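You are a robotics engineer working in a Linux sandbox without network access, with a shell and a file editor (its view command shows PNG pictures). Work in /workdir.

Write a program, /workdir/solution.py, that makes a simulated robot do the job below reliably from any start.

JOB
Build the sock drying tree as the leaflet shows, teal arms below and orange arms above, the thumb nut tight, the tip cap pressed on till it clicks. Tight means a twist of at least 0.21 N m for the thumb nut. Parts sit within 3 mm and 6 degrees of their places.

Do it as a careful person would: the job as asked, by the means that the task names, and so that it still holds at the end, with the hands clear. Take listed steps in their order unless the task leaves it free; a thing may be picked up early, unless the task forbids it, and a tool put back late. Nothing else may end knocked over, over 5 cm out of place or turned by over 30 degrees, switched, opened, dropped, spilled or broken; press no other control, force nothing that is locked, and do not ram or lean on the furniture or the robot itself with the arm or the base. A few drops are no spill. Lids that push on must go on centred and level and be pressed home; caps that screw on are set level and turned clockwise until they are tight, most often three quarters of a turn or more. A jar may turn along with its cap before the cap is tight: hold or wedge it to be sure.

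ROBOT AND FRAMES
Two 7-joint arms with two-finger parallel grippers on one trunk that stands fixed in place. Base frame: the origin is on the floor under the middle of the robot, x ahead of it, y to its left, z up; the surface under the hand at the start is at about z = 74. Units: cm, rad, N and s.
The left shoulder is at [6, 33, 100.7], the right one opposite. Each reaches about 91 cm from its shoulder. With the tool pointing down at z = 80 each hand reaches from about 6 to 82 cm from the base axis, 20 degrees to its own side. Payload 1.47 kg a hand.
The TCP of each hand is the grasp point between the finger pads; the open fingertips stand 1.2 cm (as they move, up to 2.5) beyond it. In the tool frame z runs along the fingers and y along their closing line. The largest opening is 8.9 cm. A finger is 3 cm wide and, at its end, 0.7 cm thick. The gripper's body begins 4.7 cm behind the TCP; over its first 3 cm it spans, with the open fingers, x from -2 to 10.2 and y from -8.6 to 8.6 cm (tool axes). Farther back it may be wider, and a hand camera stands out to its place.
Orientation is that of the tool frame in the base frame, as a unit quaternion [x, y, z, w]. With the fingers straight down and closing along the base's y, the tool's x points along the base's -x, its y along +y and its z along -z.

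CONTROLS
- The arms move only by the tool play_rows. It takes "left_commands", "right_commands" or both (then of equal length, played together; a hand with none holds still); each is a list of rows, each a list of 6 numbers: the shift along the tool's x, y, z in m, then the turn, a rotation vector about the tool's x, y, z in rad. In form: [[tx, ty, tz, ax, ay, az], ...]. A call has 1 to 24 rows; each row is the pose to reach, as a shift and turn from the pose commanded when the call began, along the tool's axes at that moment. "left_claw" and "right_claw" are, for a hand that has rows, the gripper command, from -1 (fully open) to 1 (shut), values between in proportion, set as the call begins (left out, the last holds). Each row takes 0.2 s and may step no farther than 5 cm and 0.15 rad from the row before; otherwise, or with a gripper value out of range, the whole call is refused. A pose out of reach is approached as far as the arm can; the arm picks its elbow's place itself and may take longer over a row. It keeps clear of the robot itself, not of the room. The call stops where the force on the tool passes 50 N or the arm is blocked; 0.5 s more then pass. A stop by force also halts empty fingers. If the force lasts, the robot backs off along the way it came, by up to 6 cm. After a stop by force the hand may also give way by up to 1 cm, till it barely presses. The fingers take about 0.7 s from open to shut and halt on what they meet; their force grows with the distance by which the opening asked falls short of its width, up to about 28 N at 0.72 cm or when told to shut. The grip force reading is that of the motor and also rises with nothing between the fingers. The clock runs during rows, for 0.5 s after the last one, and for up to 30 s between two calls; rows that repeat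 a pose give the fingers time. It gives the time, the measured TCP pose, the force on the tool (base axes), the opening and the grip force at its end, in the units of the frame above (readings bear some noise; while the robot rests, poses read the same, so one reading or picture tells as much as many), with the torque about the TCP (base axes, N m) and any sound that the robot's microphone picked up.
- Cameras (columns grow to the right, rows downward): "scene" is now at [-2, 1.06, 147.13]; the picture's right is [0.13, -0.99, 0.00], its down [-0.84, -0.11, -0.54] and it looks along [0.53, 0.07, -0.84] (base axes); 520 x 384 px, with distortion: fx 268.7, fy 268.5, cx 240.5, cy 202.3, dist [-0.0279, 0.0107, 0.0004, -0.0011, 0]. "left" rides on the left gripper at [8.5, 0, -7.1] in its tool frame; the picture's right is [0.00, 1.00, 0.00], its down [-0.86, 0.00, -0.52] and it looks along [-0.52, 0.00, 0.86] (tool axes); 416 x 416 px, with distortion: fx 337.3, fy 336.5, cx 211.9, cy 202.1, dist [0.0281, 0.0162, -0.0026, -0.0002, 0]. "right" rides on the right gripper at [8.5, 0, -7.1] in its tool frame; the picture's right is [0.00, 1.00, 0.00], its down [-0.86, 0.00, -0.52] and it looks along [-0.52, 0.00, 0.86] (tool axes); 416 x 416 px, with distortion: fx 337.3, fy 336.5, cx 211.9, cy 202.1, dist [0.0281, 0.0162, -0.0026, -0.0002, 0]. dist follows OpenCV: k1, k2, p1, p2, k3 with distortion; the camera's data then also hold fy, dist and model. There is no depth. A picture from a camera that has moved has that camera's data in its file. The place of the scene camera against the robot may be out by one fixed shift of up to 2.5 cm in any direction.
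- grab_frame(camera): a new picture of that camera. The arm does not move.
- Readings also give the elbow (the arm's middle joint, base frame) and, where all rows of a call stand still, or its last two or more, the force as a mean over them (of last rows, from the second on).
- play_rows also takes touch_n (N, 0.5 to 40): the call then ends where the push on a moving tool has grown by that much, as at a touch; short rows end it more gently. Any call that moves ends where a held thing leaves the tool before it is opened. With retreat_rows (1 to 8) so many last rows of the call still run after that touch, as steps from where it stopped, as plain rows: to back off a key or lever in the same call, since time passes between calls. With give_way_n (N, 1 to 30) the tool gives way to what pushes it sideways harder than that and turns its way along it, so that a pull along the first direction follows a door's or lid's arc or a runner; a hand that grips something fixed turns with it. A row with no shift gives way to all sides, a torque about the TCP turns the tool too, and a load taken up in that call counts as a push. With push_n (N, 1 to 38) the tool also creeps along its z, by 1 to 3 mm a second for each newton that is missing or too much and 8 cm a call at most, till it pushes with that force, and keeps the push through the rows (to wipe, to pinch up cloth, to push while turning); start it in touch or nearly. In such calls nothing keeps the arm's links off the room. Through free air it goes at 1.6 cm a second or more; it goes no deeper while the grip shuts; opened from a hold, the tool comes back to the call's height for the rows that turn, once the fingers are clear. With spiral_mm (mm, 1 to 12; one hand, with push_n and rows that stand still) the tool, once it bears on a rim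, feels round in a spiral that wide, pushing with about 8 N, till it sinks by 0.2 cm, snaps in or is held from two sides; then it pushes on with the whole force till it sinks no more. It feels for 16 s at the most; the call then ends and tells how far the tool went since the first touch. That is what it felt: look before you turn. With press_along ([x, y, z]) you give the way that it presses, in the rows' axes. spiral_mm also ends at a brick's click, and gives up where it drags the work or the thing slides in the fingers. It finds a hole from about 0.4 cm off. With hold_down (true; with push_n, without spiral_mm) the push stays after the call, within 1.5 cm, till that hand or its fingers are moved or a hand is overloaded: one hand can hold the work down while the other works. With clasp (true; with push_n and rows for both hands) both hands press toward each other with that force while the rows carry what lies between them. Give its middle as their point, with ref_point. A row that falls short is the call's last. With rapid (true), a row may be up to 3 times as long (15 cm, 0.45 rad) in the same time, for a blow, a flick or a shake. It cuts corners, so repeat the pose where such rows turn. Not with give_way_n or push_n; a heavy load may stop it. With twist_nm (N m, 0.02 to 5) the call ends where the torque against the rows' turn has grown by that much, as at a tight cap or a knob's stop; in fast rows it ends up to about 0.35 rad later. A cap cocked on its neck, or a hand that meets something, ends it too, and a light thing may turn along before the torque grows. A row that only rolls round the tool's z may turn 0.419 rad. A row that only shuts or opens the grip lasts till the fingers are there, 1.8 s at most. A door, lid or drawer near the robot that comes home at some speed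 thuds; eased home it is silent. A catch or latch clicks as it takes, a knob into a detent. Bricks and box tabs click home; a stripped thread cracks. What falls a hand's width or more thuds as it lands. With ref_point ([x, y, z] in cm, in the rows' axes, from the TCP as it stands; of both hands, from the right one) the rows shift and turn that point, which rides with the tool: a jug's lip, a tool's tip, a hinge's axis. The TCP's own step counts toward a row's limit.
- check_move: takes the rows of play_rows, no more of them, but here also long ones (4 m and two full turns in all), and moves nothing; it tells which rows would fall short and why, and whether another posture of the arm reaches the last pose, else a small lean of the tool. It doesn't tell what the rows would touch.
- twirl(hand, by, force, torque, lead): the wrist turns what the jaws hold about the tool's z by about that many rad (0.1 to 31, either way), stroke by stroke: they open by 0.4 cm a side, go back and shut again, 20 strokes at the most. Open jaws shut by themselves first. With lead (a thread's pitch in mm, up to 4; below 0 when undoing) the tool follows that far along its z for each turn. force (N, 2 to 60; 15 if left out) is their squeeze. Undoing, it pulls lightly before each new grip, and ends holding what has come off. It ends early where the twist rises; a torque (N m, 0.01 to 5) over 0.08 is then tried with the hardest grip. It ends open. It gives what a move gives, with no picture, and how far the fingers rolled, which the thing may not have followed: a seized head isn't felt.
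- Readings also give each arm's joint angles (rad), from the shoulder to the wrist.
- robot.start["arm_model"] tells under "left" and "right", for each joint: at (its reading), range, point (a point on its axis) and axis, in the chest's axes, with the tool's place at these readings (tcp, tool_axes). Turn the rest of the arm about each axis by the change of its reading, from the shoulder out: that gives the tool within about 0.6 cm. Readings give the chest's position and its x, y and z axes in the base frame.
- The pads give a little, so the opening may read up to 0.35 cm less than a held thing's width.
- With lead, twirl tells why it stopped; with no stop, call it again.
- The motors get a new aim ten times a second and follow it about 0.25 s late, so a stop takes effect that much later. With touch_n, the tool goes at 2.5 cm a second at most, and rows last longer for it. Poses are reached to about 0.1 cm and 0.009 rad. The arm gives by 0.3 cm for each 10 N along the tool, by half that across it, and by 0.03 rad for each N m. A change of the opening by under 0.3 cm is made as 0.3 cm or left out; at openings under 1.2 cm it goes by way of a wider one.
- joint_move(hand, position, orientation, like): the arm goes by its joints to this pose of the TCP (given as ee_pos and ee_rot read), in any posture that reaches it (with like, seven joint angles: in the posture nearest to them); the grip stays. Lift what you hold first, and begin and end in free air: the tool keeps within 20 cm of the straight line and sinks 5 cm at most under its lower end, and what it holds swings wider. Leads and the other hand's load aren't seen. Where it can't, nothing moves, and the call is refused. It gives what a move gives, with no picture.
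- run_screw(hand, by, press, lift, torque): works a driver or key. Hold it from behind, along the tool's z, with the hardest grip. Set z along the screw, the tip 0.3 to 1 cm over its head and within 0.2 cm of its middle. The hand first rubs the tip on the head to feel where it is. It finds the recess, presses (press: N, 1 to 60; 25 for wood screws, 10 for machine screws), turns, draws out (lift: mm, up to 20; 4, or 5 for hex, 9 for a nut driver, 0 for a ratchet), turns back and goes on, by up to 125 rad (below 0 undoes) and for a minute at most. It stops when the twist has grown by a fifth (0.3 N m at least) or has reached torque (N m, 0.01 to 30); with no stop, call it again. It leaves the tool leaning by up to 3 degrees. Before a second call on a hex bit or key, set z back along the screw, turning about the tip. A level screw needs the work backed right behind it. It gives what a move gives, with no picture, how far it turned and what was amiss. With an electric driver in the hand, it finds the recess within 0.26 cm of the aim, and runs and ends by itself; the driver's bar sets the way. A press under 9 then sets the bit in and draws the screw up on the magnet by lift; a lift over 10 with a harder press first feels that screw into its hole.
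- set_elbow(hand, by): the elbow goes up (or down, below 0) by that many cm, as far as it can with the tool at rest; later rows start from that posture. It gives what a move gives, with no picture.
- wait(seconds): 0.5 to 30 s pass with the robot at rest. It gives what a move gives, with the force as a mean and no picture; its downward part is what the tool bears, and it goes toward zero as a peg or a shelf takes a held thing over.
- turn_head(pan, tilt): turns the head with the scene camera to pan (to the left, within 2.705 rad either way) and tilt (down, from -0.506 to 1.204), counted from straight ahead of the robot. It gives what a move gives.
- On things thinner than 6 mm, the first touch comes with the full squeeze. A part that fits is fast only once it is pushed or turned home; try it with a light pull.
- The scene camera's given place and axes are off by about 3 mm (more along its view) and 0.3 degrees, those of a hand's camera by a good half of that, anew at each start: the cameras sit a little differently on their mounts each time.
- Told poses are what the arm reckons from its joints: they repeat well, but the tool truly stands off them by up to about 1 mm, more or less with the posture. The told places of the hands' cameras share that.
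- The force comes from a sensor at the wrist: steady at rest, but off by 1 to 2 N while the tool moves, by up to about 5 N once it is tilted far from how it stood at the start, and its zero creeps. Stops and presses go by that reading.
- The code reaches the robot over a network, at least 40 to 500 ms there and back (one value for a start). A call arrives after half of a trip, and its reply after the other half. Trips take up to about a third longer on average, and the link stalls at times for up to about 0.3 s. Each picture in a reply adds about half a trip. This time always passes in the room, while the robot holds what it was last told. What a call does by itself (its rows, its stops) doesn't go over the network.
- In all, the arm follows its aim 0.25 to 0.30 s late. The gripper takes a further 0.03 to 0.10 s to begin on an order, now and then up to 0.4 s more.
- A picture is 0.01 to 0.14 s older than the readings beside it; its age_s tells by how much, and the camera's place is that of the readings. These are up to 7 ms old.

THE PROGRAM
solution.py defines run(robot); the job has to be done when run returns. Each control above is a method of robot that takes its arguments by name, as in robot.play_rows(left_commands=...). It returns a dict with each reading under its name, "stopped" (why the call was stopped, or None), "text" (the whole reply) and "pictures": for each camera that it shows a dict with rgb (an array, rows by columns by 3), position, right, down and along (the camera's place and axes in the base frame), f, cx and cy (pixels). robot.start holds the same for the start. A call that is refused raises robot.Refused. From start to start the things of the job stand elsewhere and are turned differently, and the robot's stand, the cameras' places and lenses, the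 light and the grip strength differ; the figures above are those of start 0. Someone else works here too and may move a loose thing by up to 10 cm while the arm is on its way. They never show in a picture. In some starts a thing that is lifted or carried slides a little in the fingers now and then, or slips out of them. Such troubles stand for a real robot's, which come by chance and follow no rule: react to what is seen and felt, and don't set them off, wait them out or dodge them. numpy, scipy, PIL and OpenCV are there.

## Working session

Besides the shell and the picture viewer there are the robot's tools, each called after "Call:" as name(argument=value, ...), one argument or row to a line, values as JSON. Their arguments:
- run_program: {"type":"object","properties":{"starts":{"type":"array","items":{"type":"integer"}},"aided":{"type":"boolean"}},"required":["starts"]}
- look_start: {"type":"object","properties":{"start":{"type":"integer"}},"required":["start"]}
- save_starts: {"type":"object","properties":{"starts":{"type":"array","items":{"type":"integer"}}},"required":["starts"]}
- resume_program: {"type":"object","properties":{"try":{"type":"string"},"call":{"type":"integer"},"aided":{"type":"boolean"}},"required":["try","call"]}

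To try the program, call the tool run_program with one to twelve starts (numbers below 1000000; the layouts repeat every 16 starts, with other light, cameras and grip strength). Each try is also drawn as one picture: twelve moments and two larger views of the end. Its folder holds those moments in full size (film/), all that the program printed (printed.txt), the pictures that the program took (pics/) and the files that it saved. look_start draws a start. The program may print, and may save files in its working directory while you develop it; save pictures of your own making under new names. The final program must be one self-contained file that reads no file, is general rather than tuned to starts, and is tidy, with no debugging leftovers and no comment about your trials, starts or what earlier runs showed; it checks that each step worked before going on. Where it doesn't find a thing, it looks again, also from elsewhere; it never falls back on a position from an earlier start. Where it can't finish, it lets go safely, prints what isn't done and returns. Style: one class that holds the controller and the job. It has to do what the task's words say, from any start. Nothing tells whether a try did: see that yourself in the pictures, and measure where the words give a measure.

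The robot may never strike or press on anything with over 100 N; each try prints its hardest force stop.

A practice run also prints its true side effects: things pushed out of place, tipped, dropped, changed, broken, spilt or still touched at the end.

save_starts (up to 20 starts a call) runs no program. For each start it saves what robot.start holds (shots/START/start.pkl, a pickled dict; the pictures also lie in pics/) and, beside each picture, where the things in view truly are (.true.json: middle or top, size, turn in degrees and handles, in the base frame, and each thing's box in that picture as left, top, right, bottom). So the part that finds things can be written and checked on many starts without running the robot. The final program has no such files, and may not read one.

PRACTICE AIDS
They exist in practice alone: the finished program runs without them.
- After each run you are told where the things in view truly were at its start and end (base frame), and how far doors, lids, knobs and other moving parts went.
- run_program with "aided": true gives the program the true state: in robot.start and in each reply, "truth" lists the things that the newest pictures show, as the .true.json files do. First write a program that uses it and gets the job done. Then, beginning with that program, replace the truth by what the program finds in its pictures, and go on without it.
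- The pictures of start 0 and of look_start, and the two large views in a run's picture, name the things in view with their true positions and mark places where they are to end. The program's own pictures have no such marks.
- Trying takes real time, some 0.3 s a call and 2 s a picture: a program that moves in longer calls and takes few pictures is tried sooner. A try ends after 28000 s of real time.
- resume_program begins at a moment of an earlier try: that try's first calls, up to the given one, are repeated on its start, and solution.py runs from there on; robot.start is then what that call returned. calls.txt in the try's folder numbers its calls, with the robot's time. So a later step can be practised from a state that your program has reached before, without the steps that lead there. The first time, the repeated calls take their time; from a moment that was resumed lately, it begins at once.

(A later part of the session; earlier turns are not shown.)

```bash
cd /workdir && ls && wc -l src/*.py
```

```text
ba.py
conf.pk
core.py
crop.py
data.py
dev.py
e1.py
e10.py
e2.py
e20.py
e21.py
e22.py
e23.py
e24.py
e25.py
e26.py
e3.py
e4.py
e5.py
e6.py
e7.py
e8.py
e9.py
ed.py
final_047.py
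final_051.py
final_054.py
geo.py
lg.sh
lib0.py
m2.py
m3.py
meas.py
mk.py
mont.py
o1.txt
o2.txt
p1.py
p10.py
p11.py
p12.py
p2.py
p3.py
p4.py
p5.py
p6.py
p7.py
p8.py
p9.py
pairs.pk
pairs2.pk
pics
proto_base.py
runs
shots
small.pk
solution.py
src
src_bak1
src_bak10
src_bak11
src_bak12
src_bak13
src_bak2
src_bak3
src_bak4
src_bak5
src_bak6
src_bak7
src_bak8
src_bak9
start0
t1.py
t10.py
t11.py
t12.py
t13.py
t14.py
t15.py
t16.py
t17.py
t18.py
t19.py
t2.py
t20.py
t21.py
t22.py
t23.py
t24.py
t25.py
t26.py
t27.py
t28.py
t29.py
t3.py
t30.py
t31.py
t32.py
t33.py
t34.py
t35.py
t36.py
t37.py
t38.py
t39.py
t4.py
t40.py
t41.py
t42.py
t43.py
t44.py
t45.py
t46.py
t47.py
t48.py
t49.py
t5.py
t50.py
t51.py
t52.py
t53.py
t54.py
t55.py
t56.py
t57.py
t58.py
t59.py
t6.py
t60.py
t61.py
t62.py
t63.py
t64.py
t65.py
t66.py
t67.py
t68.py
t69.py
t7.py
t70.py
t71.py
t72.py
t73.py
t74.py
t75.py
t76.py
t77.py
t78.py
t79.py
t8.py
t80.py
t81.py
t82.py
t83.py
t84.py
t85.py
t86.py
t87.py
t88.py
t89.py
t9.py
t90.py
t91.py
t92.py
t93.py
t94.py
t95.py
t96.py
t97.py
t98.py
v
vis.py
   421 src/a_geom.py
   397 src/b_vision.py
   347 src/c_motion.py
   158 src/d_setup.py
   420 src/e_job.py
   445 src/f_build.py
     9 src/z_run.py
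  2197 total
```

```bash
cd /workdir && cat src/f_build.py
```

```text
    # ----------------------------------------------------------------- fitting

    def line_up(self, hand, part):
        """Holds the part over its way in, by what the cameras show; tells whether it does."""
        for measured in (False, True):
            over = pose(Z * 2) @ self.entry(part, self.stand @ part.seat)
            if not self.travel(hand, over @ inverse(part.grip)) or not self.holds(hand):
                return False
            side = self.side_view(hand) if part.shape.kind == "arm" else None
            if self.track_stand([self.check_grip(hand, side)]) or measured:
                break
            self.follow_stand(hand)
        seat = self.stand @ part.seat
        if not self.holds(hand) or self.held_way(hand, [seat]) is None or not part.grip_known and len(part.misses) < 4:
            return False
        needed = min(self.descent(part, seat), LEAD_IN)
        return self.trim(hand, self.entry(part, seat) @ inverse(part.grip)) and self.arm_depth(hand, needed) == needed

    def sink(self, hand, caught, depth, pace):
        """Lowers the hand by depth, feeling for the hole if it stops about where the part should catch; tells whether it got down."""
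        start, level, enough = self.aim[hand], self.tool(hand)[2, 3], max(caught, depth - 0.5)

        def sunk():
            return level - self.tool(hand)[2, 3]

        self.line(hand, pose(-Z * min(depth, caught + 0.2)) @ start, pace, touch_n=3)
        self.note("touch", caught=caught, depth=depth, first=sunk())
        if sunk() < 0.35:
            return False
        for attempt in range(3):
            if attempt:
                self.play(hand, [self.aim[hand]] * 2, push_n=2.5, spiral_mm=4, press_along=(-self.aim[hand][2, :3]).tolist())
                self.note("spiral", got=self.tool(hand)[:3, 3] - start[:3, 3], why=self.reply["stopped"])
            if self.holds(hand) and sunk() > caught:
                self.shift(hand, -Z * (depth - sunk()), 0.25, touch_n=6)
                self.note("sink", got=self.tool(hand)[:3, 3] - start[:3, 3], force=self.force(hand))
            if not self.holds(hand) or sunk() > min(enough, caught + 0.6):
                break
        return self.holds(hand) and sunk() > enough

    def slide_in(self, hand, part, seat):
        """Lowers a part over the pole, or an arm's peg into its socket, as far as the hand can go."""
        travel = self.descent(part, seat)
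        if part.shape.kind == "arm":
            return self.sink(hand, 1.0, travel, 0.15)
        if part.shape.kind == "nut":
            return self.sink(hand, 1.6, travel, 0.15)
        if part.shape.kind == "cap":
            return self.sink(hand, 1.2, travel - 0.15, 0.15)
        depth = self.arm_depth(hand, self.lowest(self.aim[hand], hand_balls(self.gap(hand) + 0.5), self.world(hand), travel))
        return self.sink(hand, min(depth - 0.25, LEAD_IN - 0.5), depth, 0.25)

    def confirm(self, hand, part):
        """Looks for the part at its seat, or higher up on the pole; tells whether it sits where it should."""
        self.set_gap(hand, WIDEST)
        views = [self.look(hand)]
        for heading in (90, 20, None):
            views[-1].load = placed(part.shape.solids, part.pose)
            if not self.track_stand(views[-1:]) and len(views) == 2:
                self.follow_stand(hand)
            views[-1].load, seat = [], self.stand @ part.seat
            if part.shape.kind == "arm":
                guesses = [seat @ spin(Z, a) @ spin(Y, b) for a in (0, -3, 3, -6, 6) for b in (3, 0, 7, 12, -6)]
                spread = [0.08, 0.08, 0.1, 1, 3, 3]
            else:
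                guesses = [pose(Z * up) @ seat for up in np.arange(0, self.entry(part, seat)[2, 3] - seat[2, 3], 0.3)]
                spread = [0.06, 0.06, 0.3, 2, 2, 3]
            result = best_fit(views, part.shape, guesses, spread, self.screens(part))
            filled, _, _ = coverage(views, [evidence(view, part.shape.colour, []) for view in views], part.shape, result.pose)
            least = 0.5 if len(views) > 1 else 0.65
            seen = result.count > 20 and result.outline_match > least and filled > least
            self.note("confirm", step=step_between(seat, result.pose), match=result.match, count=result.count, filled=filled, outline=result.outline_match)
            if seen and sits_at(result.pose, seat):
                part.pose = result.pose
                return True
            view = heading and self.view_of(hand, self.middle(part), 22, SIDE[hand] * heading, 45)
            views += [view] if view else []
        part.pose = result.pose if seen else None
        return False

    def install(self, hand, part, seat):
        """Brings the held part to its seat and lets go; tells whether it sits there."""
        part.seat = inverse(self.stand) @ seat
        tried = []
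        for _ in range(4):
            ready, seat = self.line_up(hand, part), self.stand @ part.seat
            if ready and self.slide_in(hand, part, seat):
                self.let_go(hand, seat)
                if part.shape.kind == "nut":
                    self.run_down(part, THREAD_LENGTH)
                return self.confirm(hand, part)
            if not self.holds(hand):
                return False
            if ready:
                self.shift(hand, Z * (self.entry(part, seat)[2, 3] - (self.aim[hand] @ part.grip)[2, 3]), 0.5)
                continue
            tried.append(seat)
            seat = self.held_way(hand, [t for t in self.seats(part) if all(apart(t, other)[1] > 20 for other in tried)])
            if seat is None:
                break
            part.seat = inverse(self.stand) @ seat
        if self.holds(hand):
            self.put_down(hand)
        return False

    def hands_by_nearness(self):
        return sorted(SIDE, key=lambda hand: np.linalg.norm(self.aim[hand][:3, 3] - self.stand[:3, 3]))

    def arms(self):
        """The fitted arms, the lower ones first."""
        return [part for part in self.fitted() if part.shape.kind == "arm"]

    def seat_of(self, arm, lead):
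        """The arm's seat; that of an upper arm is turned anticlockwise by lead degrees."""
        return self.stand @ spin(Z, lead * (arm.shape.colour == "orange")) @ arm.seat

    def sideways(self, lead=0.0):
        """How far the middle of each fitted arm lies to the left of its seat."""
        return np.array([apply(inverse(self.seat_of(arm, lead)), self.middle(arm))[1] for arm in self.arms()])

    def measure_arms(self):
        """Measures the fitted arms from above, and gives those of the top four that aren't there any more.

        Once there are upper arms, the foot is taken to have turned by as much as the lower ones have, less their hub's play
        unless the nut has just been turned with the foot free.
        """
        hand, arms, before, gone = self.hands_by_nearness()[0], self.arms(), self.sideways(), []
        self.park(OTHER[hand])
        self.set_gap(hand, WIDEST)
        target = np.array([*self.stand[:2, 3], arms[-1].pose[2, 3]])
        views = [self.view_of(hand, target, 34, SIDE[hand] * heading, 18) for heading in (20, 110)]
        views = [view for view in views if view is not None]
        if not views or not self.track_stand(views):
            self.follow_stand(hand)
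        for arm in arms[::-1] if views else []:
            guesses = [arm.pose @ spin(Z, a) for a in (0, -3, 3, -6, 6, -9, 9, -12)]
            result = best_fit(views, arm.shape, guesses, [0.1, 0.1, 0.1, 1, 3, 3], self.screens(arm))
            filled, seen, _ = coverage(views, [evidence(view, arm.shape.colour, []) for view in views], arm.shape, result.pose)
            self.note("arm", match=result.match, filled=filled, step=step_between(self.stand @ arm.seat, result.pose))
            if result.match > 0.5:
                arm.pose = result.pose
            elif seen > 2 and filled < 0.5 and arm.name == arms[-1].name:
                gone.append(arm)
        if len(arms) > 4:
            radius = np.linalg.norm(self.middle(arms[0])[:2] - self.stand[:2, 3])
            turned = math.degrees(np.median((self.sideways() - before)[:4]) / radius)
            play, self.foot_free = 0 if self.foot_free else HUB_PLAY, False
            self.stand = self.stand @ spin(Z, turned - np.clip(turned, -play, play))
            self.note("foot", turned=turned, heading=heading_of(self.stand), sides=self.sideways())
        return gone

    def straighten(self, lead):
        """Nips the arms until they point straight out, the upper ones lead degrees anticlockwise of that; gives those that are gone."""
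        gone = self.measure_arms()
        for _ in range(6):
            errors = self.sideways(lead)
            self.note("sides", errors=errors)
            if gone or abs(errors[-4:].mean()) < 0.09 and np.abs(errors).max() < 0.18:
                break
            arm = self.arms()[np.abs(errors).argmax()]
            self.nip(arm, self.seat_of(arm, lead), np.abs(errors).max())
            gone = self.measure_arms()
        return gone

    def nip(self, arm, seat, error):
        """Turns a fitted arm, which lies so far to one side, into line with its seat by shutting the fingers on it."""
        arm.pose = seat @ spin(Y, math.degrees(step_between(seat, arm.pose)[4]))
        plan = self.plan(arm, [seat])
        if plan is not None:
            plan.gap += 2 * error
            self.park(OTHER[plan.hand])
            self.set_gap(plan.hand, plan.gap)
            tool = arm.pose @ plan.grasp.tool
            if self.travel(plan.hand, tool @ pose(-Z * 5)) and self.close_on(plan.hand, tool, plan):
                self.set_gap(plan.hand, plan.gap)
                self.back_off(plan.hand)
            else:
                arm.misses.append((plan.hand, tool))
            self.set_gap(plan.hand, WIDEST)

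    def reach_top(self, level, gap):
        """Takes a hand, pointing straight down with this opening, to this height on the pole's axis; gives that hand."""
        options = [pose([*self.stand[:2, 3], level], turn(Z, heading) @ DOWN) for heading in range(0, 360, 30)]
        for hand in self.hands_by_nearness():
            self.park(OTHER[hand])
            self.set_gap(hand, gap)
            postures = [self.easy_posture(hand, pose(Z * 3) @ t) for t in options]
            for _, k in sorted((strain(q), k) for k, q in enumerate(postures) if q is not None):
                if self.travel(hand, pose(Z * 3) @ options[k]) and self.trim(hand, options[k]):
                    return hand
        raise RuntimeError("the top of the pole is out of reach")

    def wrist_room(self, hand):
        """How far the wrist may roll anticlockwise and clockwise."""
        joints = self.joints(hand)
        tool, _, axes = self.forward(hand, joints)
        angle = joints[6] * np.sign(axes[6] @ tool[:3, 2])
        return -2.6 - angle, 2.6 - angle

    def twist(self, hand):
        return self.reply[hand + "_wrist_torque"][2]

    def foot_holds(self, hand):
        """Tool poses, the best first, with the shut fingertips 2 cm over the foot's tray, clear of the tree and of a hand that turns the nut."""
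        balls, options = hand_balls(0), []
        swing = placed([drum(13, POLE_TOP, 60)], self.stand)
        world, obstacles = self.world(hand), stack(self.ground[2:] + self.things()[len(STAND.solids):] + swing)
        for heading, aside, slant, roll in itertools.product(range(15, 166, 15), (-30, 0, 30), (45, 55, 65), range(-135, 136, 45)):
            side = self.stand @ spin(Z, SIDE[hand] * heading)
            touch = side @ pose(turn(Z, aside) @ [4.5, 0, TRAY_FLOOR], turn(Y, slant) @ DOWN @ turn(Z, roll)) @ pose(-Z * fingertip(0))
            placed_balls = moved(balls, touch)
            hover = pose(Z * (self.stand[2, 3] + TRAY_FLOOR + 2 - (placed_balls[:, 2] - placed_balls[:, 3]).min())) @ touch
            ways = [pose(-Z * 1.6) @ hover, *(hover @ pose(-Z * back) for back in (0, 2.5, 5, 7.5, 10))]
            if clearance(moved(balls, ways[0]), world) > 0.35 and (room := min(clearance(moved(balls, t), obstacles) for t in ways)) > 1:
                postures = [self.easy_posture(hand, t) for t in (ways[0], ways[-1])]
                if all(q is not None and q[3] < 2.6 and clearance(self.arm_balls(hand, q), world) > 2 for q in postures):
                    options.append((strain(postures[0]) - min(room, 2.5) + 0.02 * slant, hover))
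        return [hover for _, hover in sorted(options, key=lambda option: option[0])]

    def hold_foot(self, hand):
        """Presses the foot down on the board, so that it can't turn along with the nut; tells whether it does."""
        self.set_gap(hand, 0)
        for hover in self.foot_holds(hand)[:8]:
            if self.travel(hand, hover @ pose(-Z * 10)) and self.follow(hand, straight(self.aim[hand], hover, 2.0)):
                zero = self.force(hand)[2]
                self.shift(hand, -Z * 2.4, 0.25, touch_n=4)
                self.note("touch foot", zero=zero, force=self.force(hand), got=self.tool(hand)[:3, 3] - hover[:3, 3])
                self.play(hand, [self.aim[hand]] * 6, push_n=float(11 + zero), hold_down=True, press_along=(-self.aim[hand][2, :3]).tolist())
                self.note("hold", force=self.force(hand), got=self.tool(hand)[:3, 3] - hover[:3, 3], axis=hover[:3, 2], why=self.reply["stopped"])
                if self.force(hand)[2] > zero + 5:
                    return True
                self.free_foot(hand)
        self.note("no hold")
        self.park(hand)
        return False

    def free_foot(self, hand):
        self.note("leave", force=self.force(hand), got=self.tool(hand)[:3, 3] - self.aim[hand][:3, 3])
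        self.shift(hand, Z * 2.4, 1.0)
        self.note("lifted", force=self.force(hand), at=self.tool(hand)[:3, 3])
        self.line(hand, self.aim[hand] @ pose(-Z * 10), 2.0)
        self.park(hand)

    def reach_nut(self, nut, above=0.0):
        """Sets a hand's open fingers round the nut, which is so far above its seat, and holds the foot with the other; gives the first."""
        hand = self.reach_top((self.stand @ nut.seat)[2, 3] + above + fingertip(nut.shape.width) - 0.35, NUT_GAP)
        self.foot_free = not self.hold_foot(OTHER[hand])
        return hand

    def leave_nut(self, hand):
        """Takes this hand away from the nut, and the other from the foot."""
        self.back_off(hand)
        if not self.foot_free:
            self.free_foot(OTHER[hand])

    def run_down(self, nut, above):
        """Turns the nut, which sits on its thread so far above its seat, down until it is snug. That lifts the drooping arms level."""
        hand = self.reach_nut(nut, above)
        end, stops = self.aim[hand][2, 3] - above, 0
        for _ in range(14):
            self.roll(hand, self.wrist_room(hand)[0])
            self.set_gap(hand, 0)
            left = max(0, self.aim[hand][2, 3] - end)
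            self.roll(hand, self.wrist_room(hand)[1], min(THREAD_PITCH, left), twist_nm=0.1)
            stops = stops + 1 if self.reply["stopped"] else 0
            self.note("stroke", left=left, twist=self.twist(hand), force=self.force(hand), why=self.reply["stopped"])
            self.set_gap(hand, NUT_GAP)
            if left < 0.13 * stops:
                break
        for arm in self.arms():
            arm.pose = pose(arm.pose[:3, 3], turn(Z, heading_of(arm.pose)))
        self.leave_nut(hand)

    def turn_tight(self, nut):
        """Turns the snug nut slowly until it bears more than the twist asked for."""
        hand = self.reach_nut(nut)
        for attempt in range(8):
            self.roll(hand, self.wrist_room(hand)[0] + 1 + 0.25 * attempt)
            self.set_gap(hand, 0)
            self.send(hand, [[0, 0, 0, 0, 0, 0.08 * k] for k in range(1, 22)], twist_nm=TIGHT)
            self.note("turned", force=self.force(hand), why=self.reply["stopped"])
            self.set_gap(hand, NUT_GAP)
            self.twist_borne = self.try_twist(hand)
            self.set_gap(hand, NUT_GAP)
            if self.twist_borne > TIGHT + 0.035:
                break
        self.leave_nut(hand)

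    def slacken(self, nut):
        hand = self.reach_nut(nut)
        self.roll(hand, self.wrist_room(hand)[0] + 2.6)
        self.set_gap(hand, 0)
        self.send(hand, [[0, 0, 0, 0, 0, -0.11 * k] for k in range(1, 22)])
        self.twist_borne = 0.0
        self.set_gap(hand, NUT_GAP)
        self.leave_nut(hand)

    def tighten(self, nut):
        """Tightens the snug nut. It takes the upper arms along, so they are set straight first and measured afterwards."""
        self.straighten(LATE_DRAG)
        self.turn_tight(nut)
        self.measure_arms()

    def true_up(self, nut, limit):
        """Undoes the nut and tightens it anew if an arm was last measured farther out of line than the limit."""
        for _ in range(2):
            if np.abs(self.sideways()).max() > limit:
                self.note("true up", sides=self.sideways())
                self.slacken(nut)
                self.straighten(EARLY_DRAG + LATE_DRAG)
                self.run_down(nut, 0)
                self.tighten(nut)

    def try_twist(self, hand):
        """Grips and turns little by little; gives the most twist that the nut bore."""
        zero, twists = self.twist(hand), [0.0]
        self.set_gap(hand, 0)
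        while len(twists) < 16 and max(twists) < TIGHT + 0.045:
            self.roll(hand, 0.025 if twists[-1] > TIGHT - 0.09 else 0.04)
            twists.append(self.twist(hand) - zero)
        self.note("twists", twists=twists, zero=zero, force=self.force(hand))
        return max(twists)

    def press_home(self, cap):
        """Presses the cap, which sits on the stud, with shut fingertips until it clicks; tells whether it is still there."""
        hand = self.reach_top((self.stand @ cap.seat)[2, 3] + cap.shape.height / 2 + fingertip(0) + 0.9, 0)
        self.shift(hand, -Z * 1.5, 0.15, touch_n=3)
        for force in (12, 20, 28, 38, 38):
            if self.clicks == 0:
                self.play(hand, [self.aim[hand]] * 8, push_n=force, give_way_n=2)
                self.note("push", force=self.force(hand), at=self.tool(hand)[:3, 3], clicks=self.clicks)
        self.play(hand, [self.aim[hand]] * 8, push_n=1, give_way_n=2)
        self.shift(hand, Z * 4, 1.0)
        return self.confirm(hand, cap)

    # --------------------------------------------------------------------- job

    def choose(self, name):
        """The loose part of this name to take next: first one that is caught in the tree, then one on its side, which needs the most room there."""
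        def known():
            return [part for part in self.loose() if part.name == name and part.pose is not None]

        if self.missing() or not known():
            self.look_again()
        return min(known(), default=None, key=lambda part: (self.middle(part)[2] < BOARD_TOP + 9, len(part.misses) // 2, abs(part.pose[2, 2]) > 0.7,
                                                           np.linalg.norm(self.middle(part) - self.stand[:3, 3])))

    def make_room(self, part):
        """Moves aside a loose part that lies next to this one."""
        middle = self.middle(part)
        others = [other for other in self.loose() if other is not part and other.pose is not None]
        for other in sorted(others, key=lambda other: np.linalg.norm(self.middle(other) - middle))[:2]:
            views = other.pose is not None and np.linalg.norm(self.middle(other) - middle) < 12 and self.inspect(other)
            if views and self.set_aside(other, views):
                return

    def clear_shadow(self):
        """Moves the parts that would lie under the arms out to where a hand can get at them."""
        spans = (0, 14.5), (45, 10.5), (90, 14.5), (135, 10.5)
        arms = stack([placed([block([-reach, -0.5, -5], [reach, 0.5, 10])], self.stand @ spin(Z, a))[0] for a, reach in spans])
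        for part in self.loose():
            if part.name != "teal arm" and part.pose is not None and clearance(np.array([[*self.middle(part), 2.0]]), arms) < 4:
                views = self.inspect(part)
                if views:
                    self.set_aside(part, views)

    def in_place(self, part):
        """Tells whether a part that counts as loose sits at a seat after all. A nut on its thread is turned down first."""
        if part.seat is None:
            return False
        seat = self.stand @ part.seat
        above = part.pose[2, 3] - seat[2, 3]
        if part.shape.kind == "nut" and self.on_pole(part.pose) and above < THREAD_LENGTH + 0.3:
            self.run_down(part, max(0, above))
            return self.confirm(self.hands_by_nearness()[0], part)
        return any(sits_at(part.pose, t) for t in self.seats(part) if apart(t, seat)[0] < 1)

    def add(self, name):
        """Puts a part of this name in its place in the tree."""
        for _ in range(14):
            part = self.choose(name)
            views = part and self.inspect(part)
            if views and (self.in_place(part) or (plan := self.fetch(part, views)) and self.install(plan.hand, part, plan.seat)):
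                part.fitted = True
                return part
        raise RuntimeError(f"the {name} could not be fitted")

    def add_cap(self, nut):
        """Sets the cap on, makes sure that no arm was pushed aside in fetching it, and presses it home."""
        cap = self.parts[-1]
        for _ in range(3):
            if not cap.fitted:
                self.clicks = 0
                self.add(cap.name)
                self.measure_arms()
                self.true_up(nut, 0.28)
            cap.fitted = self.press_home(cap)
            if cap.fitted and self.clicks:
                return

    def add_arms(self, colour):
        """Fills the four sockets of a hub with the arms of its colour."""
        for _ in range(4):
            while sum(arm.shape.colour == colour for arm in self.arms()) < 4:
                self.add(colour + " arm")
            gone = self.straighten(EARLY_DRAG + LATE_DRAG)
            if not gone:
                return
            for arm in gone:
                arm.fitted, arm.pose = False, None
        raise RuntimeError(f"the {colour} arms do not stay in their hub")

    def build(self):
        self.survey()
        self.add("long spacer")
        self.add("teal hub")
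        self.clear_shadow()
        self.add_arms("teal")
        self.add("lock disc")
        self.add("short spacer")
        self.add("orange hub")
        self.add_arms("orange")
        self.add("lock disc")
        nut = self.add("thumb nut")
        self.tighten(nut)
        self.true_up(nut, 0.24)
        self.add_cap(nut)

    def finish(self):
        """Lets go of anything still held, takes the hands away and tells what isn't done."""
        for hand in SIDE:
            if self.holds(hand):
                self.put_down(hand)
        for hand in SIDE:
            self.park(hand)
        undone = STEPS[len(self.fitted()):]
        if self.twist_borne < TIGHT:
            undone.append("tightening the thumb nut")
        if "tip cap" not in undone and not self.clicks:
            undone.append("clicking the tip cap home")
        print("Not done: " + ", ".join(undone) if undone else "The tree is built.")

    def note(self, tag, **values):
        pass
```

```bash
cd /workdir && cat src/c_motion.py && cat t98.py && cat mk.py && cat ed.py
```

```text
class SockTree:
    """The controller of both arms and the job that they do."""

    def __init__(self, robot):
        self.robot = robot
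        self.reply = robot.start
        self.model = robot.start["arm_model"]
        self.chest = pose(robot.start["chest position"], np.array(robot.start["chest axes"]).T)
        self.aim = {hand: self.tool(hand) for hand in SIDE}
        self.mount = {hand: inverse(self.tool(hand)) @ make_view(robot.start["pictures"][hand]).told for hand in SIDE}
        self.mount_error = {hand: np.eye(4) for hand in SIDE}
        self.held = {hand: None for hand in SIDE}
        self.white = {}
        self.ground = [block([-80, -120, 60], [150, 120, BOARD_TOP + POLE_TOP + 0.5])]
        self.trunk = [s for hand in SIDE for s in placed([drum(9, -40, 11)], self.chest @ pose(self.model[hand]["point"][0]))]
        self.trunk += placed([drum(8, -40, 55)], self.chest @ pose(-X * 5))
        self.room, self.leaflet = self.trunk, []
        self.board = self.stand = None
        self.parts = [Record(name=name, shape=SHAPES[name], pose=None, seat=None, seen=False, fitted=False, misses=[]) for name in STEPS]
        self.clicks, self.twist_borne, self.foot_free = 0, 0.0, False
        self.random = np.random.default_rng(0)

    # ---------------------------------------------------------------- readings

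    def tool(self, hand):
        return pose(self.reply[hand + "_ee_pos"], Rotation.from_quat(self.reply[hand + "_ee_rot"]).as_matrix())

    def joints(self, hand):
        return np.array(self.reply[hand + "_joint angles"])

    def gap(self, hand):
        return self.reply[hand + "_finger_gap"]

    def force(self, hand):
        return np.array(self.reply[hand + "_contact_force"])

    # -------------------------------------------------------------- kinematics

    def forward(self, hand, joints):
        """The tool's pose at these joint angles, and a point and the axis of each joint."""
        model, t, points, axes = self.model[hand], self.chest, [], []
        for point, axis, change in zip(np.array(model["point"]), np.array(model["axis"]), joints - model["at"]):
            points.append(apply(t, point))
            axes.append(t[:3, :3] @ axis)
            rotation = cv2.Rodrigues(axis * change)[0]
            t = t @ pose(point - rotation @ point, rotation)
        return t @ pose(model["tcp"], np.array(model["tool_axes"]).T), np.array(points), np.array(axes)

    def solve(self, hand, goal, joints):
        """The joint angles for the goal that are come to from these, or None if it is out of reach."""
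        ends = np.array(self.model[hand]["range"]).T
        low, high = ends + [[0.12], [-0.12]]
        low[3], high[3] = 0.55, 2.7
        low, high, joints = np.where(joints < low, ends[0] - 0.02, low), np.where(joints > high, ends[1] + 0.02, high), joints.copy()
        for _ in range(40):
            t, points, axes = self.forward(hand, joints)
            error = (step_between(t, goal).reshape(2, 3) @ t[:3, :3].T).ravel() / [30, 30, 30, 1, 1, 1]
            if np.linalg.norm(error) < 0.003:
                joints[6] = (joints[6] + math.pi) % (2 * math.pi) - math.pi
                return joints if low[6] < joints[6] < high[6] else None
            jacobian = np.vstack([np.cross(axes, t[:3, 3] - points).T / 30, axes.T])
            roll = error[3:] @ axes[6]
            if abs(roll) > 0.5:
                joints[6] += roll
                continue
            change = jacobian.T @ np.linalg.solve(jacobian @ jacobian.T + 0.002 * np.eye(6), error)
            joints += change / max(1, np.abs(change).max() / 0.25)
            joints[:6] = joints[:6].clip(low[:6], high[:6])
        return None

    def easy_posture(self, hand, goal):
        """The joint angles for the goal with the elbow up."""
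        model = self.model[hand]
        x, y, _ = apply(inverse(self.chest) @ goal, [0, 0, -24.7]) - model["point"][0]
        return self.solve(hand, goal, np.array([math.atan2(y, max(x, 10)) * model["axis"][0][2], -0.2, 0, 2.0, 0, 1.35, -2.5]))

    def arm_balls(self, hand, joints):
        """The elbow, the forearm, which bulges to one side at both its ends, and the wrist."""
        tool, points, axes = self.forward(hand, joints)
        axes = axes * SIDE[hand]
        forearm = points[5] + np.array([[25, 0], [21, 0], [17, 0], [13, 0], [9, 4], [5, 5], [0, 4.5], [0, -1]]) @ axes[4:6]
        wrist = [*np.linspace(points[5], apply(tool, -Z * 24.7), 4), *apply(tool, np.linspace(-Z * 26.5, -Z * 17, 5))]
        return np.array([[*points[3], 11], [*(forearm[0] + 6 * axes[3]), 6], *([*centre, 5] for centre in [*forearm, *wrist])])

    # ---------------------------------------------------------------- planning

    def things(self, *without):
        """The solids of the stand, the leaflet and the parts, wherever they are."""
        solids = ([] if self.stand is None else placed(STAND.solids, self.stand)) + self.leaflet
        for part in self.parts:
            if part.pose is not None and not any(part is other for other in without):
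                solids += placed(part.shape.solids, part.pose)
        return solids

    def screens(self, part):
        """All that may hide the part in a picture or be taken for it. The tray's floor is taken only for grey and white."""
        return self.things(part)[0 if part.shape.colour in ("grey", "white") else 1:]

    def world(self, hand, *without):
        """All that this hand must keep clear of."""
        other, part = OTHER[hand], self.held[OTHER[hand]]
        load = [] if part is None or part.pose is not None else placed(part.shape.solids, part.grip)
        points = self.forward(other, self.joints(other))[1]
        links = [rod(points[1] - Z * 27, points[1], 10), rod(points[1], points[3], 10), rod(points[3], points[5], 8)]
        return stack(self.ground + self.room + self.things(*without) + links + placed(hand_solids(self.gap(other)) + load, self.aim[other]))

    def load_balls(self, hand):
        """The hand and what it holds, in the tool frame."""
        balls, part = hand_balls(self.gap(hand)), self.held[hand]
        return balls if part is None else np.vstack([balls, moved(part.shape.balls, part.grip)])

    def sweep(self, hand, start, end):
        """The tool's poses on the way between two postures, close enough for one row each."""
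        count = 1
        while True:
            poses = [self.forward(hand, q)[0] for q in np.linspace(start, end, count + 1)]
            worst = max(max(distance / 3.5, angle / 7.2) for distance, angle in map(apart, poses, poses[1:]))
            if worst <= 1:
                return poses[1:]
            count = math.ceil(count * worst)

    def detours(self, hand, start, goal):
        """Lists of poses to go by, the simplest first."""
        shoulder = self.forward(hand, self.joints(hand))[1][0]

        def over(t, z, inward):
            position = t[:3, 3] + unit((shoulder - t[:3, 3]) * [1, 1, 0]) * inward
            return pose([*position[:2], max(z, position[2])], t[:3, :3])

        yield []
        for z, inward in itertools.product((92, 100, 106, 112), (0, 8)):
            yield from ([over(start, z, inward)], [over(goal, z, inward)], [over(start, z, inward), over(goal, z, inward)])
        for back in (6, 12):
            near = [t @ pose(-Z * back) for t in (start, goal)]
            yield [near[0], *(over(t, 108, 0) for t in near), near[1]]
        for distance, heading in itertools.product((4, 9, 14), range(0, 360, 30)):
            near = pose(turn(Z, heading) @ X * distance) @ start
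            yield [near, over(near, 108, 0), over(goal, 108, 0)]
        for _ in range(60):
            near = [pose(self.random.uniform([-8, -8, 0], [8, 8, 8])) @ t @ pose(-Z * self.random.uniform(0, 8)) for t in (start, goal)]
            high = [over(t, self.random.uniform(100, 116), self.random.uniform(0, 15)) for t in near]
            yield [near[0], *high, near[1]]

    def routes(self, hand, start, posture, goal):
        """Lists of poses that lead the hand and its load through free air from the start, with the arm in this posture, to the goal."""
        world, load = self.world(hand), self.load_balls(hand)
        ends = [(t[:3, 3], clearance(moved(load, t), world)) for t in (start, goal)]
        if ends[1][1] < 0.2 or self.solve(hand, goal, posture) is None and self.easy_posture(hand, goal) is None:
            return

        def free(t, spare):
            margin = min(spare, *(gap - 0.3 + 0.15 * np.linalg.norm(t[:3, 3] - end) for end, gap in ends))
            return clearance(moved(load, t), world) > margin

        for spare, stops in itertools.product((1.5, 0.6), self.detours(hand, start, goal)):
            joints, path = posture, []
            for stop in [*stops, goal]:
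                target = self.solve(hand, stop, joints)
                if target is None:
                    break
                poses = self.sweep(hand, joints, target)
                if not all(free(t, spare) for t in poses):
                    break
                joints, path = target, path + poses + [stop]
            else:
                postures = self.drift(hand, path, posture)
                if len(postures) > len(path) and self.arm_clear(hand, postures, world):
                    yield path

    def route(self, hand, goal):
        """The simplest route on which the robot itself finds that the arm gets through, or None."""
        for path in itertools.islice(self.routes(hand, self.aim[hand], self.joints(hand), goal), 6):
            steps = [step_between(self.aim[hand], t) for t in path[::-math.ceil(len(path) / 24)][::-1]]
            try:
                verdict = self.robot.check_move(**{hand + "_commands": as_rows(steps)})["text"]
            except self.robot.Refused:
                self.note("check refused", at=goal[:3, 3])
                continue
            if "short" not in verdict:
                return path
            self.note("out of reach", at=goal[:3, 3], rows=len(steps), text=verdict)
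        return None

    def drift(self, hand, path, joints=None):
        """The arm's posture now, or the one given, and those that it drifts to as it follows the path, as far as it reaches."""
        postures = [self.joints(hand) if joints is None else joints]
        for t in path:
            joints = self.solve(hand, t, postures[-1])
            if joints is None:
                break
            postures.append(joints)
        return postures

    def arm_clear(self, hand, postures, world):
        """Tells whether the arm stays clear, or comes clear, as it goes through these postures."""
        least = clearance(self.arm_balls(hand, postures[0]), world) - 0.3
        return all(clearance(self.arm_balls(hand, q), world) > min(0, least + 0.25 * k) for k, q in enumerate(postures))

    # ------------------------------------------------------------------ motion

    def send(self, hand, steps, gap=None, **options):
        """Plays steps from the hand's aim as one call; tells whether the tool got to the last one."""
        call = {hand + "_commands": as_rows(steps), **options}
        if gap is not None:
            call[hand + "_claw"] = float(np.clip(1 - 2 * gap / WIDEST, -1, 1))
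        self.reply = self.robot.play_rows(**call)
        self.clicks += sum(line.startswith("heard") and ("snap" in line or "click" in line) for line in self.reply["text"].splitlines())
        goal = self.aim[hand] @ step_pose(steps[-1])
        distance, angle = apart(self.tool(hand), goal)
        in_step = not self.reply["stopped"] and "push_n" not in options and distance < 0.17 and angle < 1
        self.aim[hand] = goal if in_step else self.tool(hand)
        return not self.reply["stopped"] and distance < 0.4 and angle < 2

    def play(self, hand, poses, gap=None, **options):
        """Moves the tool through the poses; tells whether it got to the last one."""
        return all(self.send(hand, [step_between(self.aim[hand], t) for t in poses[first:first + 22]], gap, **options)
                   for first in range(0, len(poses), 22))

    def roll(self, hand, angle, pitch=0.0, **options):
        """Turns the tool about its own axis, along a thread of this pitch."""
        count = max(1, math.ceil(abs(angle) / 0.4))
        return self.send(hand, [[0, 0, pitch * a / (2 * math.pi), 0, 0, a] for a in np.linspace(0, angle, count + 1)[1:]], **options)

    def trim(self, hand, goal):
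        """Goes to the goal, and makes up for what the readings say is missing."""
        if not self.line(hand, goal):
            return False
        error = goal[:3, 3] - self.tool(hand)[:3, 3]
        return np.abs(error[:2]).max() < 0.055 or self.shift(hand, error)

    def line(self, hand, goal, pace=3.0, **options):
        return self.play(hand, straight(self.aim[hand], goal, pace), **options)

    def shift(self, hand, offset, pace=3.0, **options):
        return self.line(hand, pose(offset) @ self.aim[hand], pace, **options)

    def set_gap(self, hand, gap):
        if abs(self.gap(hand) - gap) > 0.3 or gap == 0:
            self.play(hand, [self.aim[hand]] * 3, gap)

    def follow(self, hand, path, may_relax=False):
        """Plays the path, feeling its way where there is little room, for as long as the arm's true posture allows; tells whether it got to the end.

        A twisted upper arm may swing the elbow either way. So it goes toward such a posture by short pieces, and breaks off to untwist if it may.
        """
        world, load, path = self.world(hand), self.load_balls(hand), [self.aim[hand], *path]

        def room(t):
            return clearance(moved(load, t), world)

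        path = [t for a, b in zip(path, path[1:]) for t in straight(a, b, max(1, 2.4 * min(room(a), room(b))))]
        while path:
            twisted = any(abs(posture[2]) > 1 for posture in self.drift(hand, path))
            if twisted and may_relax and abs(self.joints(hand)[2]) > 0.5 and self.relax(hand):
                return False
            tight, poses = next(itertools.groupby(path[:5 if twisted else 22], lambda t: room(t) < 1))
            piece = list(poses)
            path = path[len(piece):]
            if not self.play(hand, piece, **({"touch_n": 7} if tight else {})) or not self.arm_clear(hand, self.drift(hand, path), world):
                self.note("follow ended", left=len(path), joints=self.joints(hand), tight=tight, why=self.reply["stopped"], at=self.tool(hand)[:3, 3])
                return False
        return True

    def travel(self, hand, goal):
        """Takes the hand to the goal on a checked path; tells whether it got there. Where it meets something, it goes a step back."""
        for attempt in range(5):
            path = self.route(hand, goal)
            if path is None and self.relax(hand):
                path = self.route(hand, goal)
            if path is None and self.come_near(hand, goal):
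                path = self.route(hand, goal)
            if path is None:
                return False
            trail = [self.aim[hand], *path]
            if self.follow(hand, path, may_relax=attempt < 2):
                return True
            if self.reply["stopped"] or np.linalg.norm(self.force(hand)) > 12:
                self.line(hand, trail[np.argmin([sum(apart(self.aim[hand], t)) for t in path])], 1.0)
                return False
        return False

    def come_near(self, hand, goal):
        """Goes to a place high over the goal from which the arm in its easy posture gets there; tells whether it did."""
        for roll in (50, -50):
            stage = pose(Z * max(0, 112 - goal[2, 3])) @ goal @ spin(Z, roll)
            posture = self.easy_posture(hand, stage)
            if posture is not None and any(self.routes(hand, stage, posture, goal)) and (path := self.route(hand, stage)):
                self.note("come near", at=goal[:3, 3])
                if not self.follow(hand, path):
                    return False
                self.relax(hand)
                return True
        return False

    def relax(self, hand):
        """Brings the elbow back to its easy place if there is room for it; tells whether it did."""
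        t = self.aim[hand]
        posture = self.easy_posture(hand, t)
        if posture is None or not 0.2 < np.abs(posture - self.joints(hand)).max() < 3:
            return False
        world, load = self.world(hand), self.load_balls(hand)
        least = min(2, clearance(self.arm_balls(hand, self.joints(hand)), world) - 0.3)
        for q in np.linspace(self.joints(hand), posture, 12):
            if clearance(moved(load, self.forward(hand, q)[0]), world) < 2 or clearance(self.arm_balls(hand, q), world) < least:
                return False
        try:
            self.reply = self.robot.joint_move(hand=hand, position=t[:3, 3].tolist(), like=posture.tolist(),
                                               orientation=Rotation.from_matrix(t[:3, :3]).as_quat().tolist())
        except self.robot.Refused:
            return False
        return True

    def park(self, hand):
        """Takes the hand out of the way, farther out if the other arm is near, and if need be by way of a high place where its elbow has room to swing."""
        world, load = self.world(hand), self.load_balls(hand)
        homes = [pose([x, SIDE[hand] * y, 112], turn(Z, SIDE[hand] * 60) @ DOWN) for x, y in ((40, 42), (37, 49), (36, 55))]
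        homes.sort(key=lambda home: -min(3, clearance(moved(load, home), world)))
        for _ in range(4):
            if any(apart(self.aim[hand], home)[0] < 1 or self.travel(hand, home) for home in homes):
                break
            x, y, z, heading = self.random.uniform([32, 0, 114, 10], [44, 30, 122, 110])
            self.travel(hand, pose([x, SIDE[hand] * y, z], turn(Z, SIDE[hand] * heading) @ DOWN))
            self.note("unstick", hand=hand, joints=self.joints(hand), at=self.tool(hand)[:3, 3])
        self.relax(hand)

    # ----------------------------------------------------------------- looking

    def look(self, camera):
        """A picture, which knows where the fingers and what they hold are in the way."""
        view = make_view(self.robot.grab_frame(camera=camera)["pictures"][camera])
        if camera in SIDE:
            view.hand, view.tool = camera, view.told @ inverse(self.mount[camera])
            view.frame = view.told @ self.mount_error[camera]
            view.fingers = placed([block(np.subtract(low, 0.08), np.add(high, 0.08)) for low, high in finger_boxes(self.gap(camera))], view.tool)
            if self.held[camera] is not None:
                view.load = placed(self.held[camera].shape.solids, view.tool @ self.held[camera].grip)
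            if camera in self.white:
                sort_colours(view, self.white[camera])
        return view

    def viewpoint(self, hand, target, distance, heading, slant, aside=8.0):
        """The tool pose at which the camera sees the target from this heading, slanting from straight down."""
        sight = turn(Z, heading) @ turn(Y, -slant)
        camera = pose(target + sight @ Z * distance, sight @ turn(Y, -aside) @ np.array([Y, X, -Z]).T)
        return camera @ inverse(self.mount[hand])
import t44
from t44 import *
runs={}
for d in sorted(glob.glob('runs/04[4-9]_*/state_15.pk')+glob.glob('runs/05[0-3]_*/state_15.pk')):
    r=d.split('/')[1]; runs[int(r.split('start')[1])%16]=r
seen=set()
for k,r in sorted(runs.items()):
  for hand in SIDE:
    s=sim(r,15); s.trunk=getattr(s,'trunk',[]); key=(*s.stand[:2,3].round(0),hand)
    if key in seen: continue
    seen.add(key); s.note=lambda *a,**k:None
    for h in SIDE: put(s,h,home(h),WIDEST)
    s.hands_by_nearness=lambda:[hand]; s.trim=lambda h,g:s.line(h,g)
    nut=s.parts[-2]; s.reach_top((s.stand @ nut.seat)[2, 3]+2.1,NUT_GAP)
    o=OTHER[hand]; s.reply[o+'_finger_gap']=0; t=time.time(); H=s.foot_holds(o); t=time.time()-t
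    res=None
    for i,hv in enumerate(H[:8]):
        if s.travel(o,hv@pose(-Z*10)) and s.follow(o,straight(s.aim[o],hv,2.0)):
            ob=stack(s.ground[2:] + s.things()[len(STAND.solids):])
            res=(i,hv[:3,2],hv[:3,0],round(clearance(moved(hand_balls(0),hv),ob),1),round(clearance(s.arm_balls(o,s.joints(o)),s.world(o)),1),s.joints(o)); break
    print(k,s.stand[:2,3],o,len(H),round(t,1),*(res or ['NONE']))
import sys,glob,ast,re
src=''.join(open(f).read() for f in sorted(glob.glob('/workdir/src/[a-y]_*.py')))
open('/workdir/core.py','w').write(src)
if len(sys.argv)>1:
    out=src+'\n'+open('/workdir/dev.py').read()+'\n'+open(sys.argv[1]).read()
else:
    src=src[:src.index('\n    def note(self')]
    out=''.join(l for l in src.splitlines(True) if not l.strip().startswith('self.note('))+open('/workdir/src/z_run.py').read()
    assert 'note' not in out
    tree=ast.parse(out)
    words=re.findall(r'\w+',out)
    for n in ast.walk(tree):
        if isinstance(n,ast.FunctionDef):
            if words.count(n.name)<2 and n.name not in('__init__','run'): print('unused function',n.name)
            loads={x.id for x in ast.walk(n) if isinstance(x,ast.Name) and isinstance(x.ctx,ast.Load)}
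            for v in ({x.id for x in ast.walk(n) if isinstance(x,ast.Name) and isinstance(x.ctx,ast.Store)}|{a.arg for a in n.args.args})-loads-{'_','self'}: print('unused',v,'in',n.name)
    for n in tree.body:
        if isinstance(n,ast.Assign):
            for x in ast.walk(n.targets[0]):
                if isinstance(x,ast.Name) and words.count(x.id)<2: print('unused const',x.id)
    print(len(out.splitlines()),'lines, longest',max(map(len,out.splitlines())))
open('/workdir/solution.py','w').write(out)
compile(out,'solution.py','exec')
def sub(f,pairs):
    s=open(f).read()
    for a,b in pairs:
        assert s.count(a)==1,(f,a,s.count(a))
        s=s.replace(a,b)
    open(f,'w').write(s)
def method(f,name,new):
    """replace a whole method (or append after another with name '+after')"""
    import re
    s=open(f).read(); add=name.startswith('+'); name=name.lstrip('+')
    m=re.search(r'^    def '+name+r'\(.*?(?=^    def |^    # ---|\Z)',s,re.S|re.M); assert m,name
    new=new.strip('\n')+'\n'; last=m.end()==len(s)
    body=(m.group(0).rstrip('\n')+'\n\n' if add else '')+(new if new.strip() else '')
    if body and not last: body+='\n'
    open(f,'w').write(s[:m.start()]+body+s[m.end():])
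```

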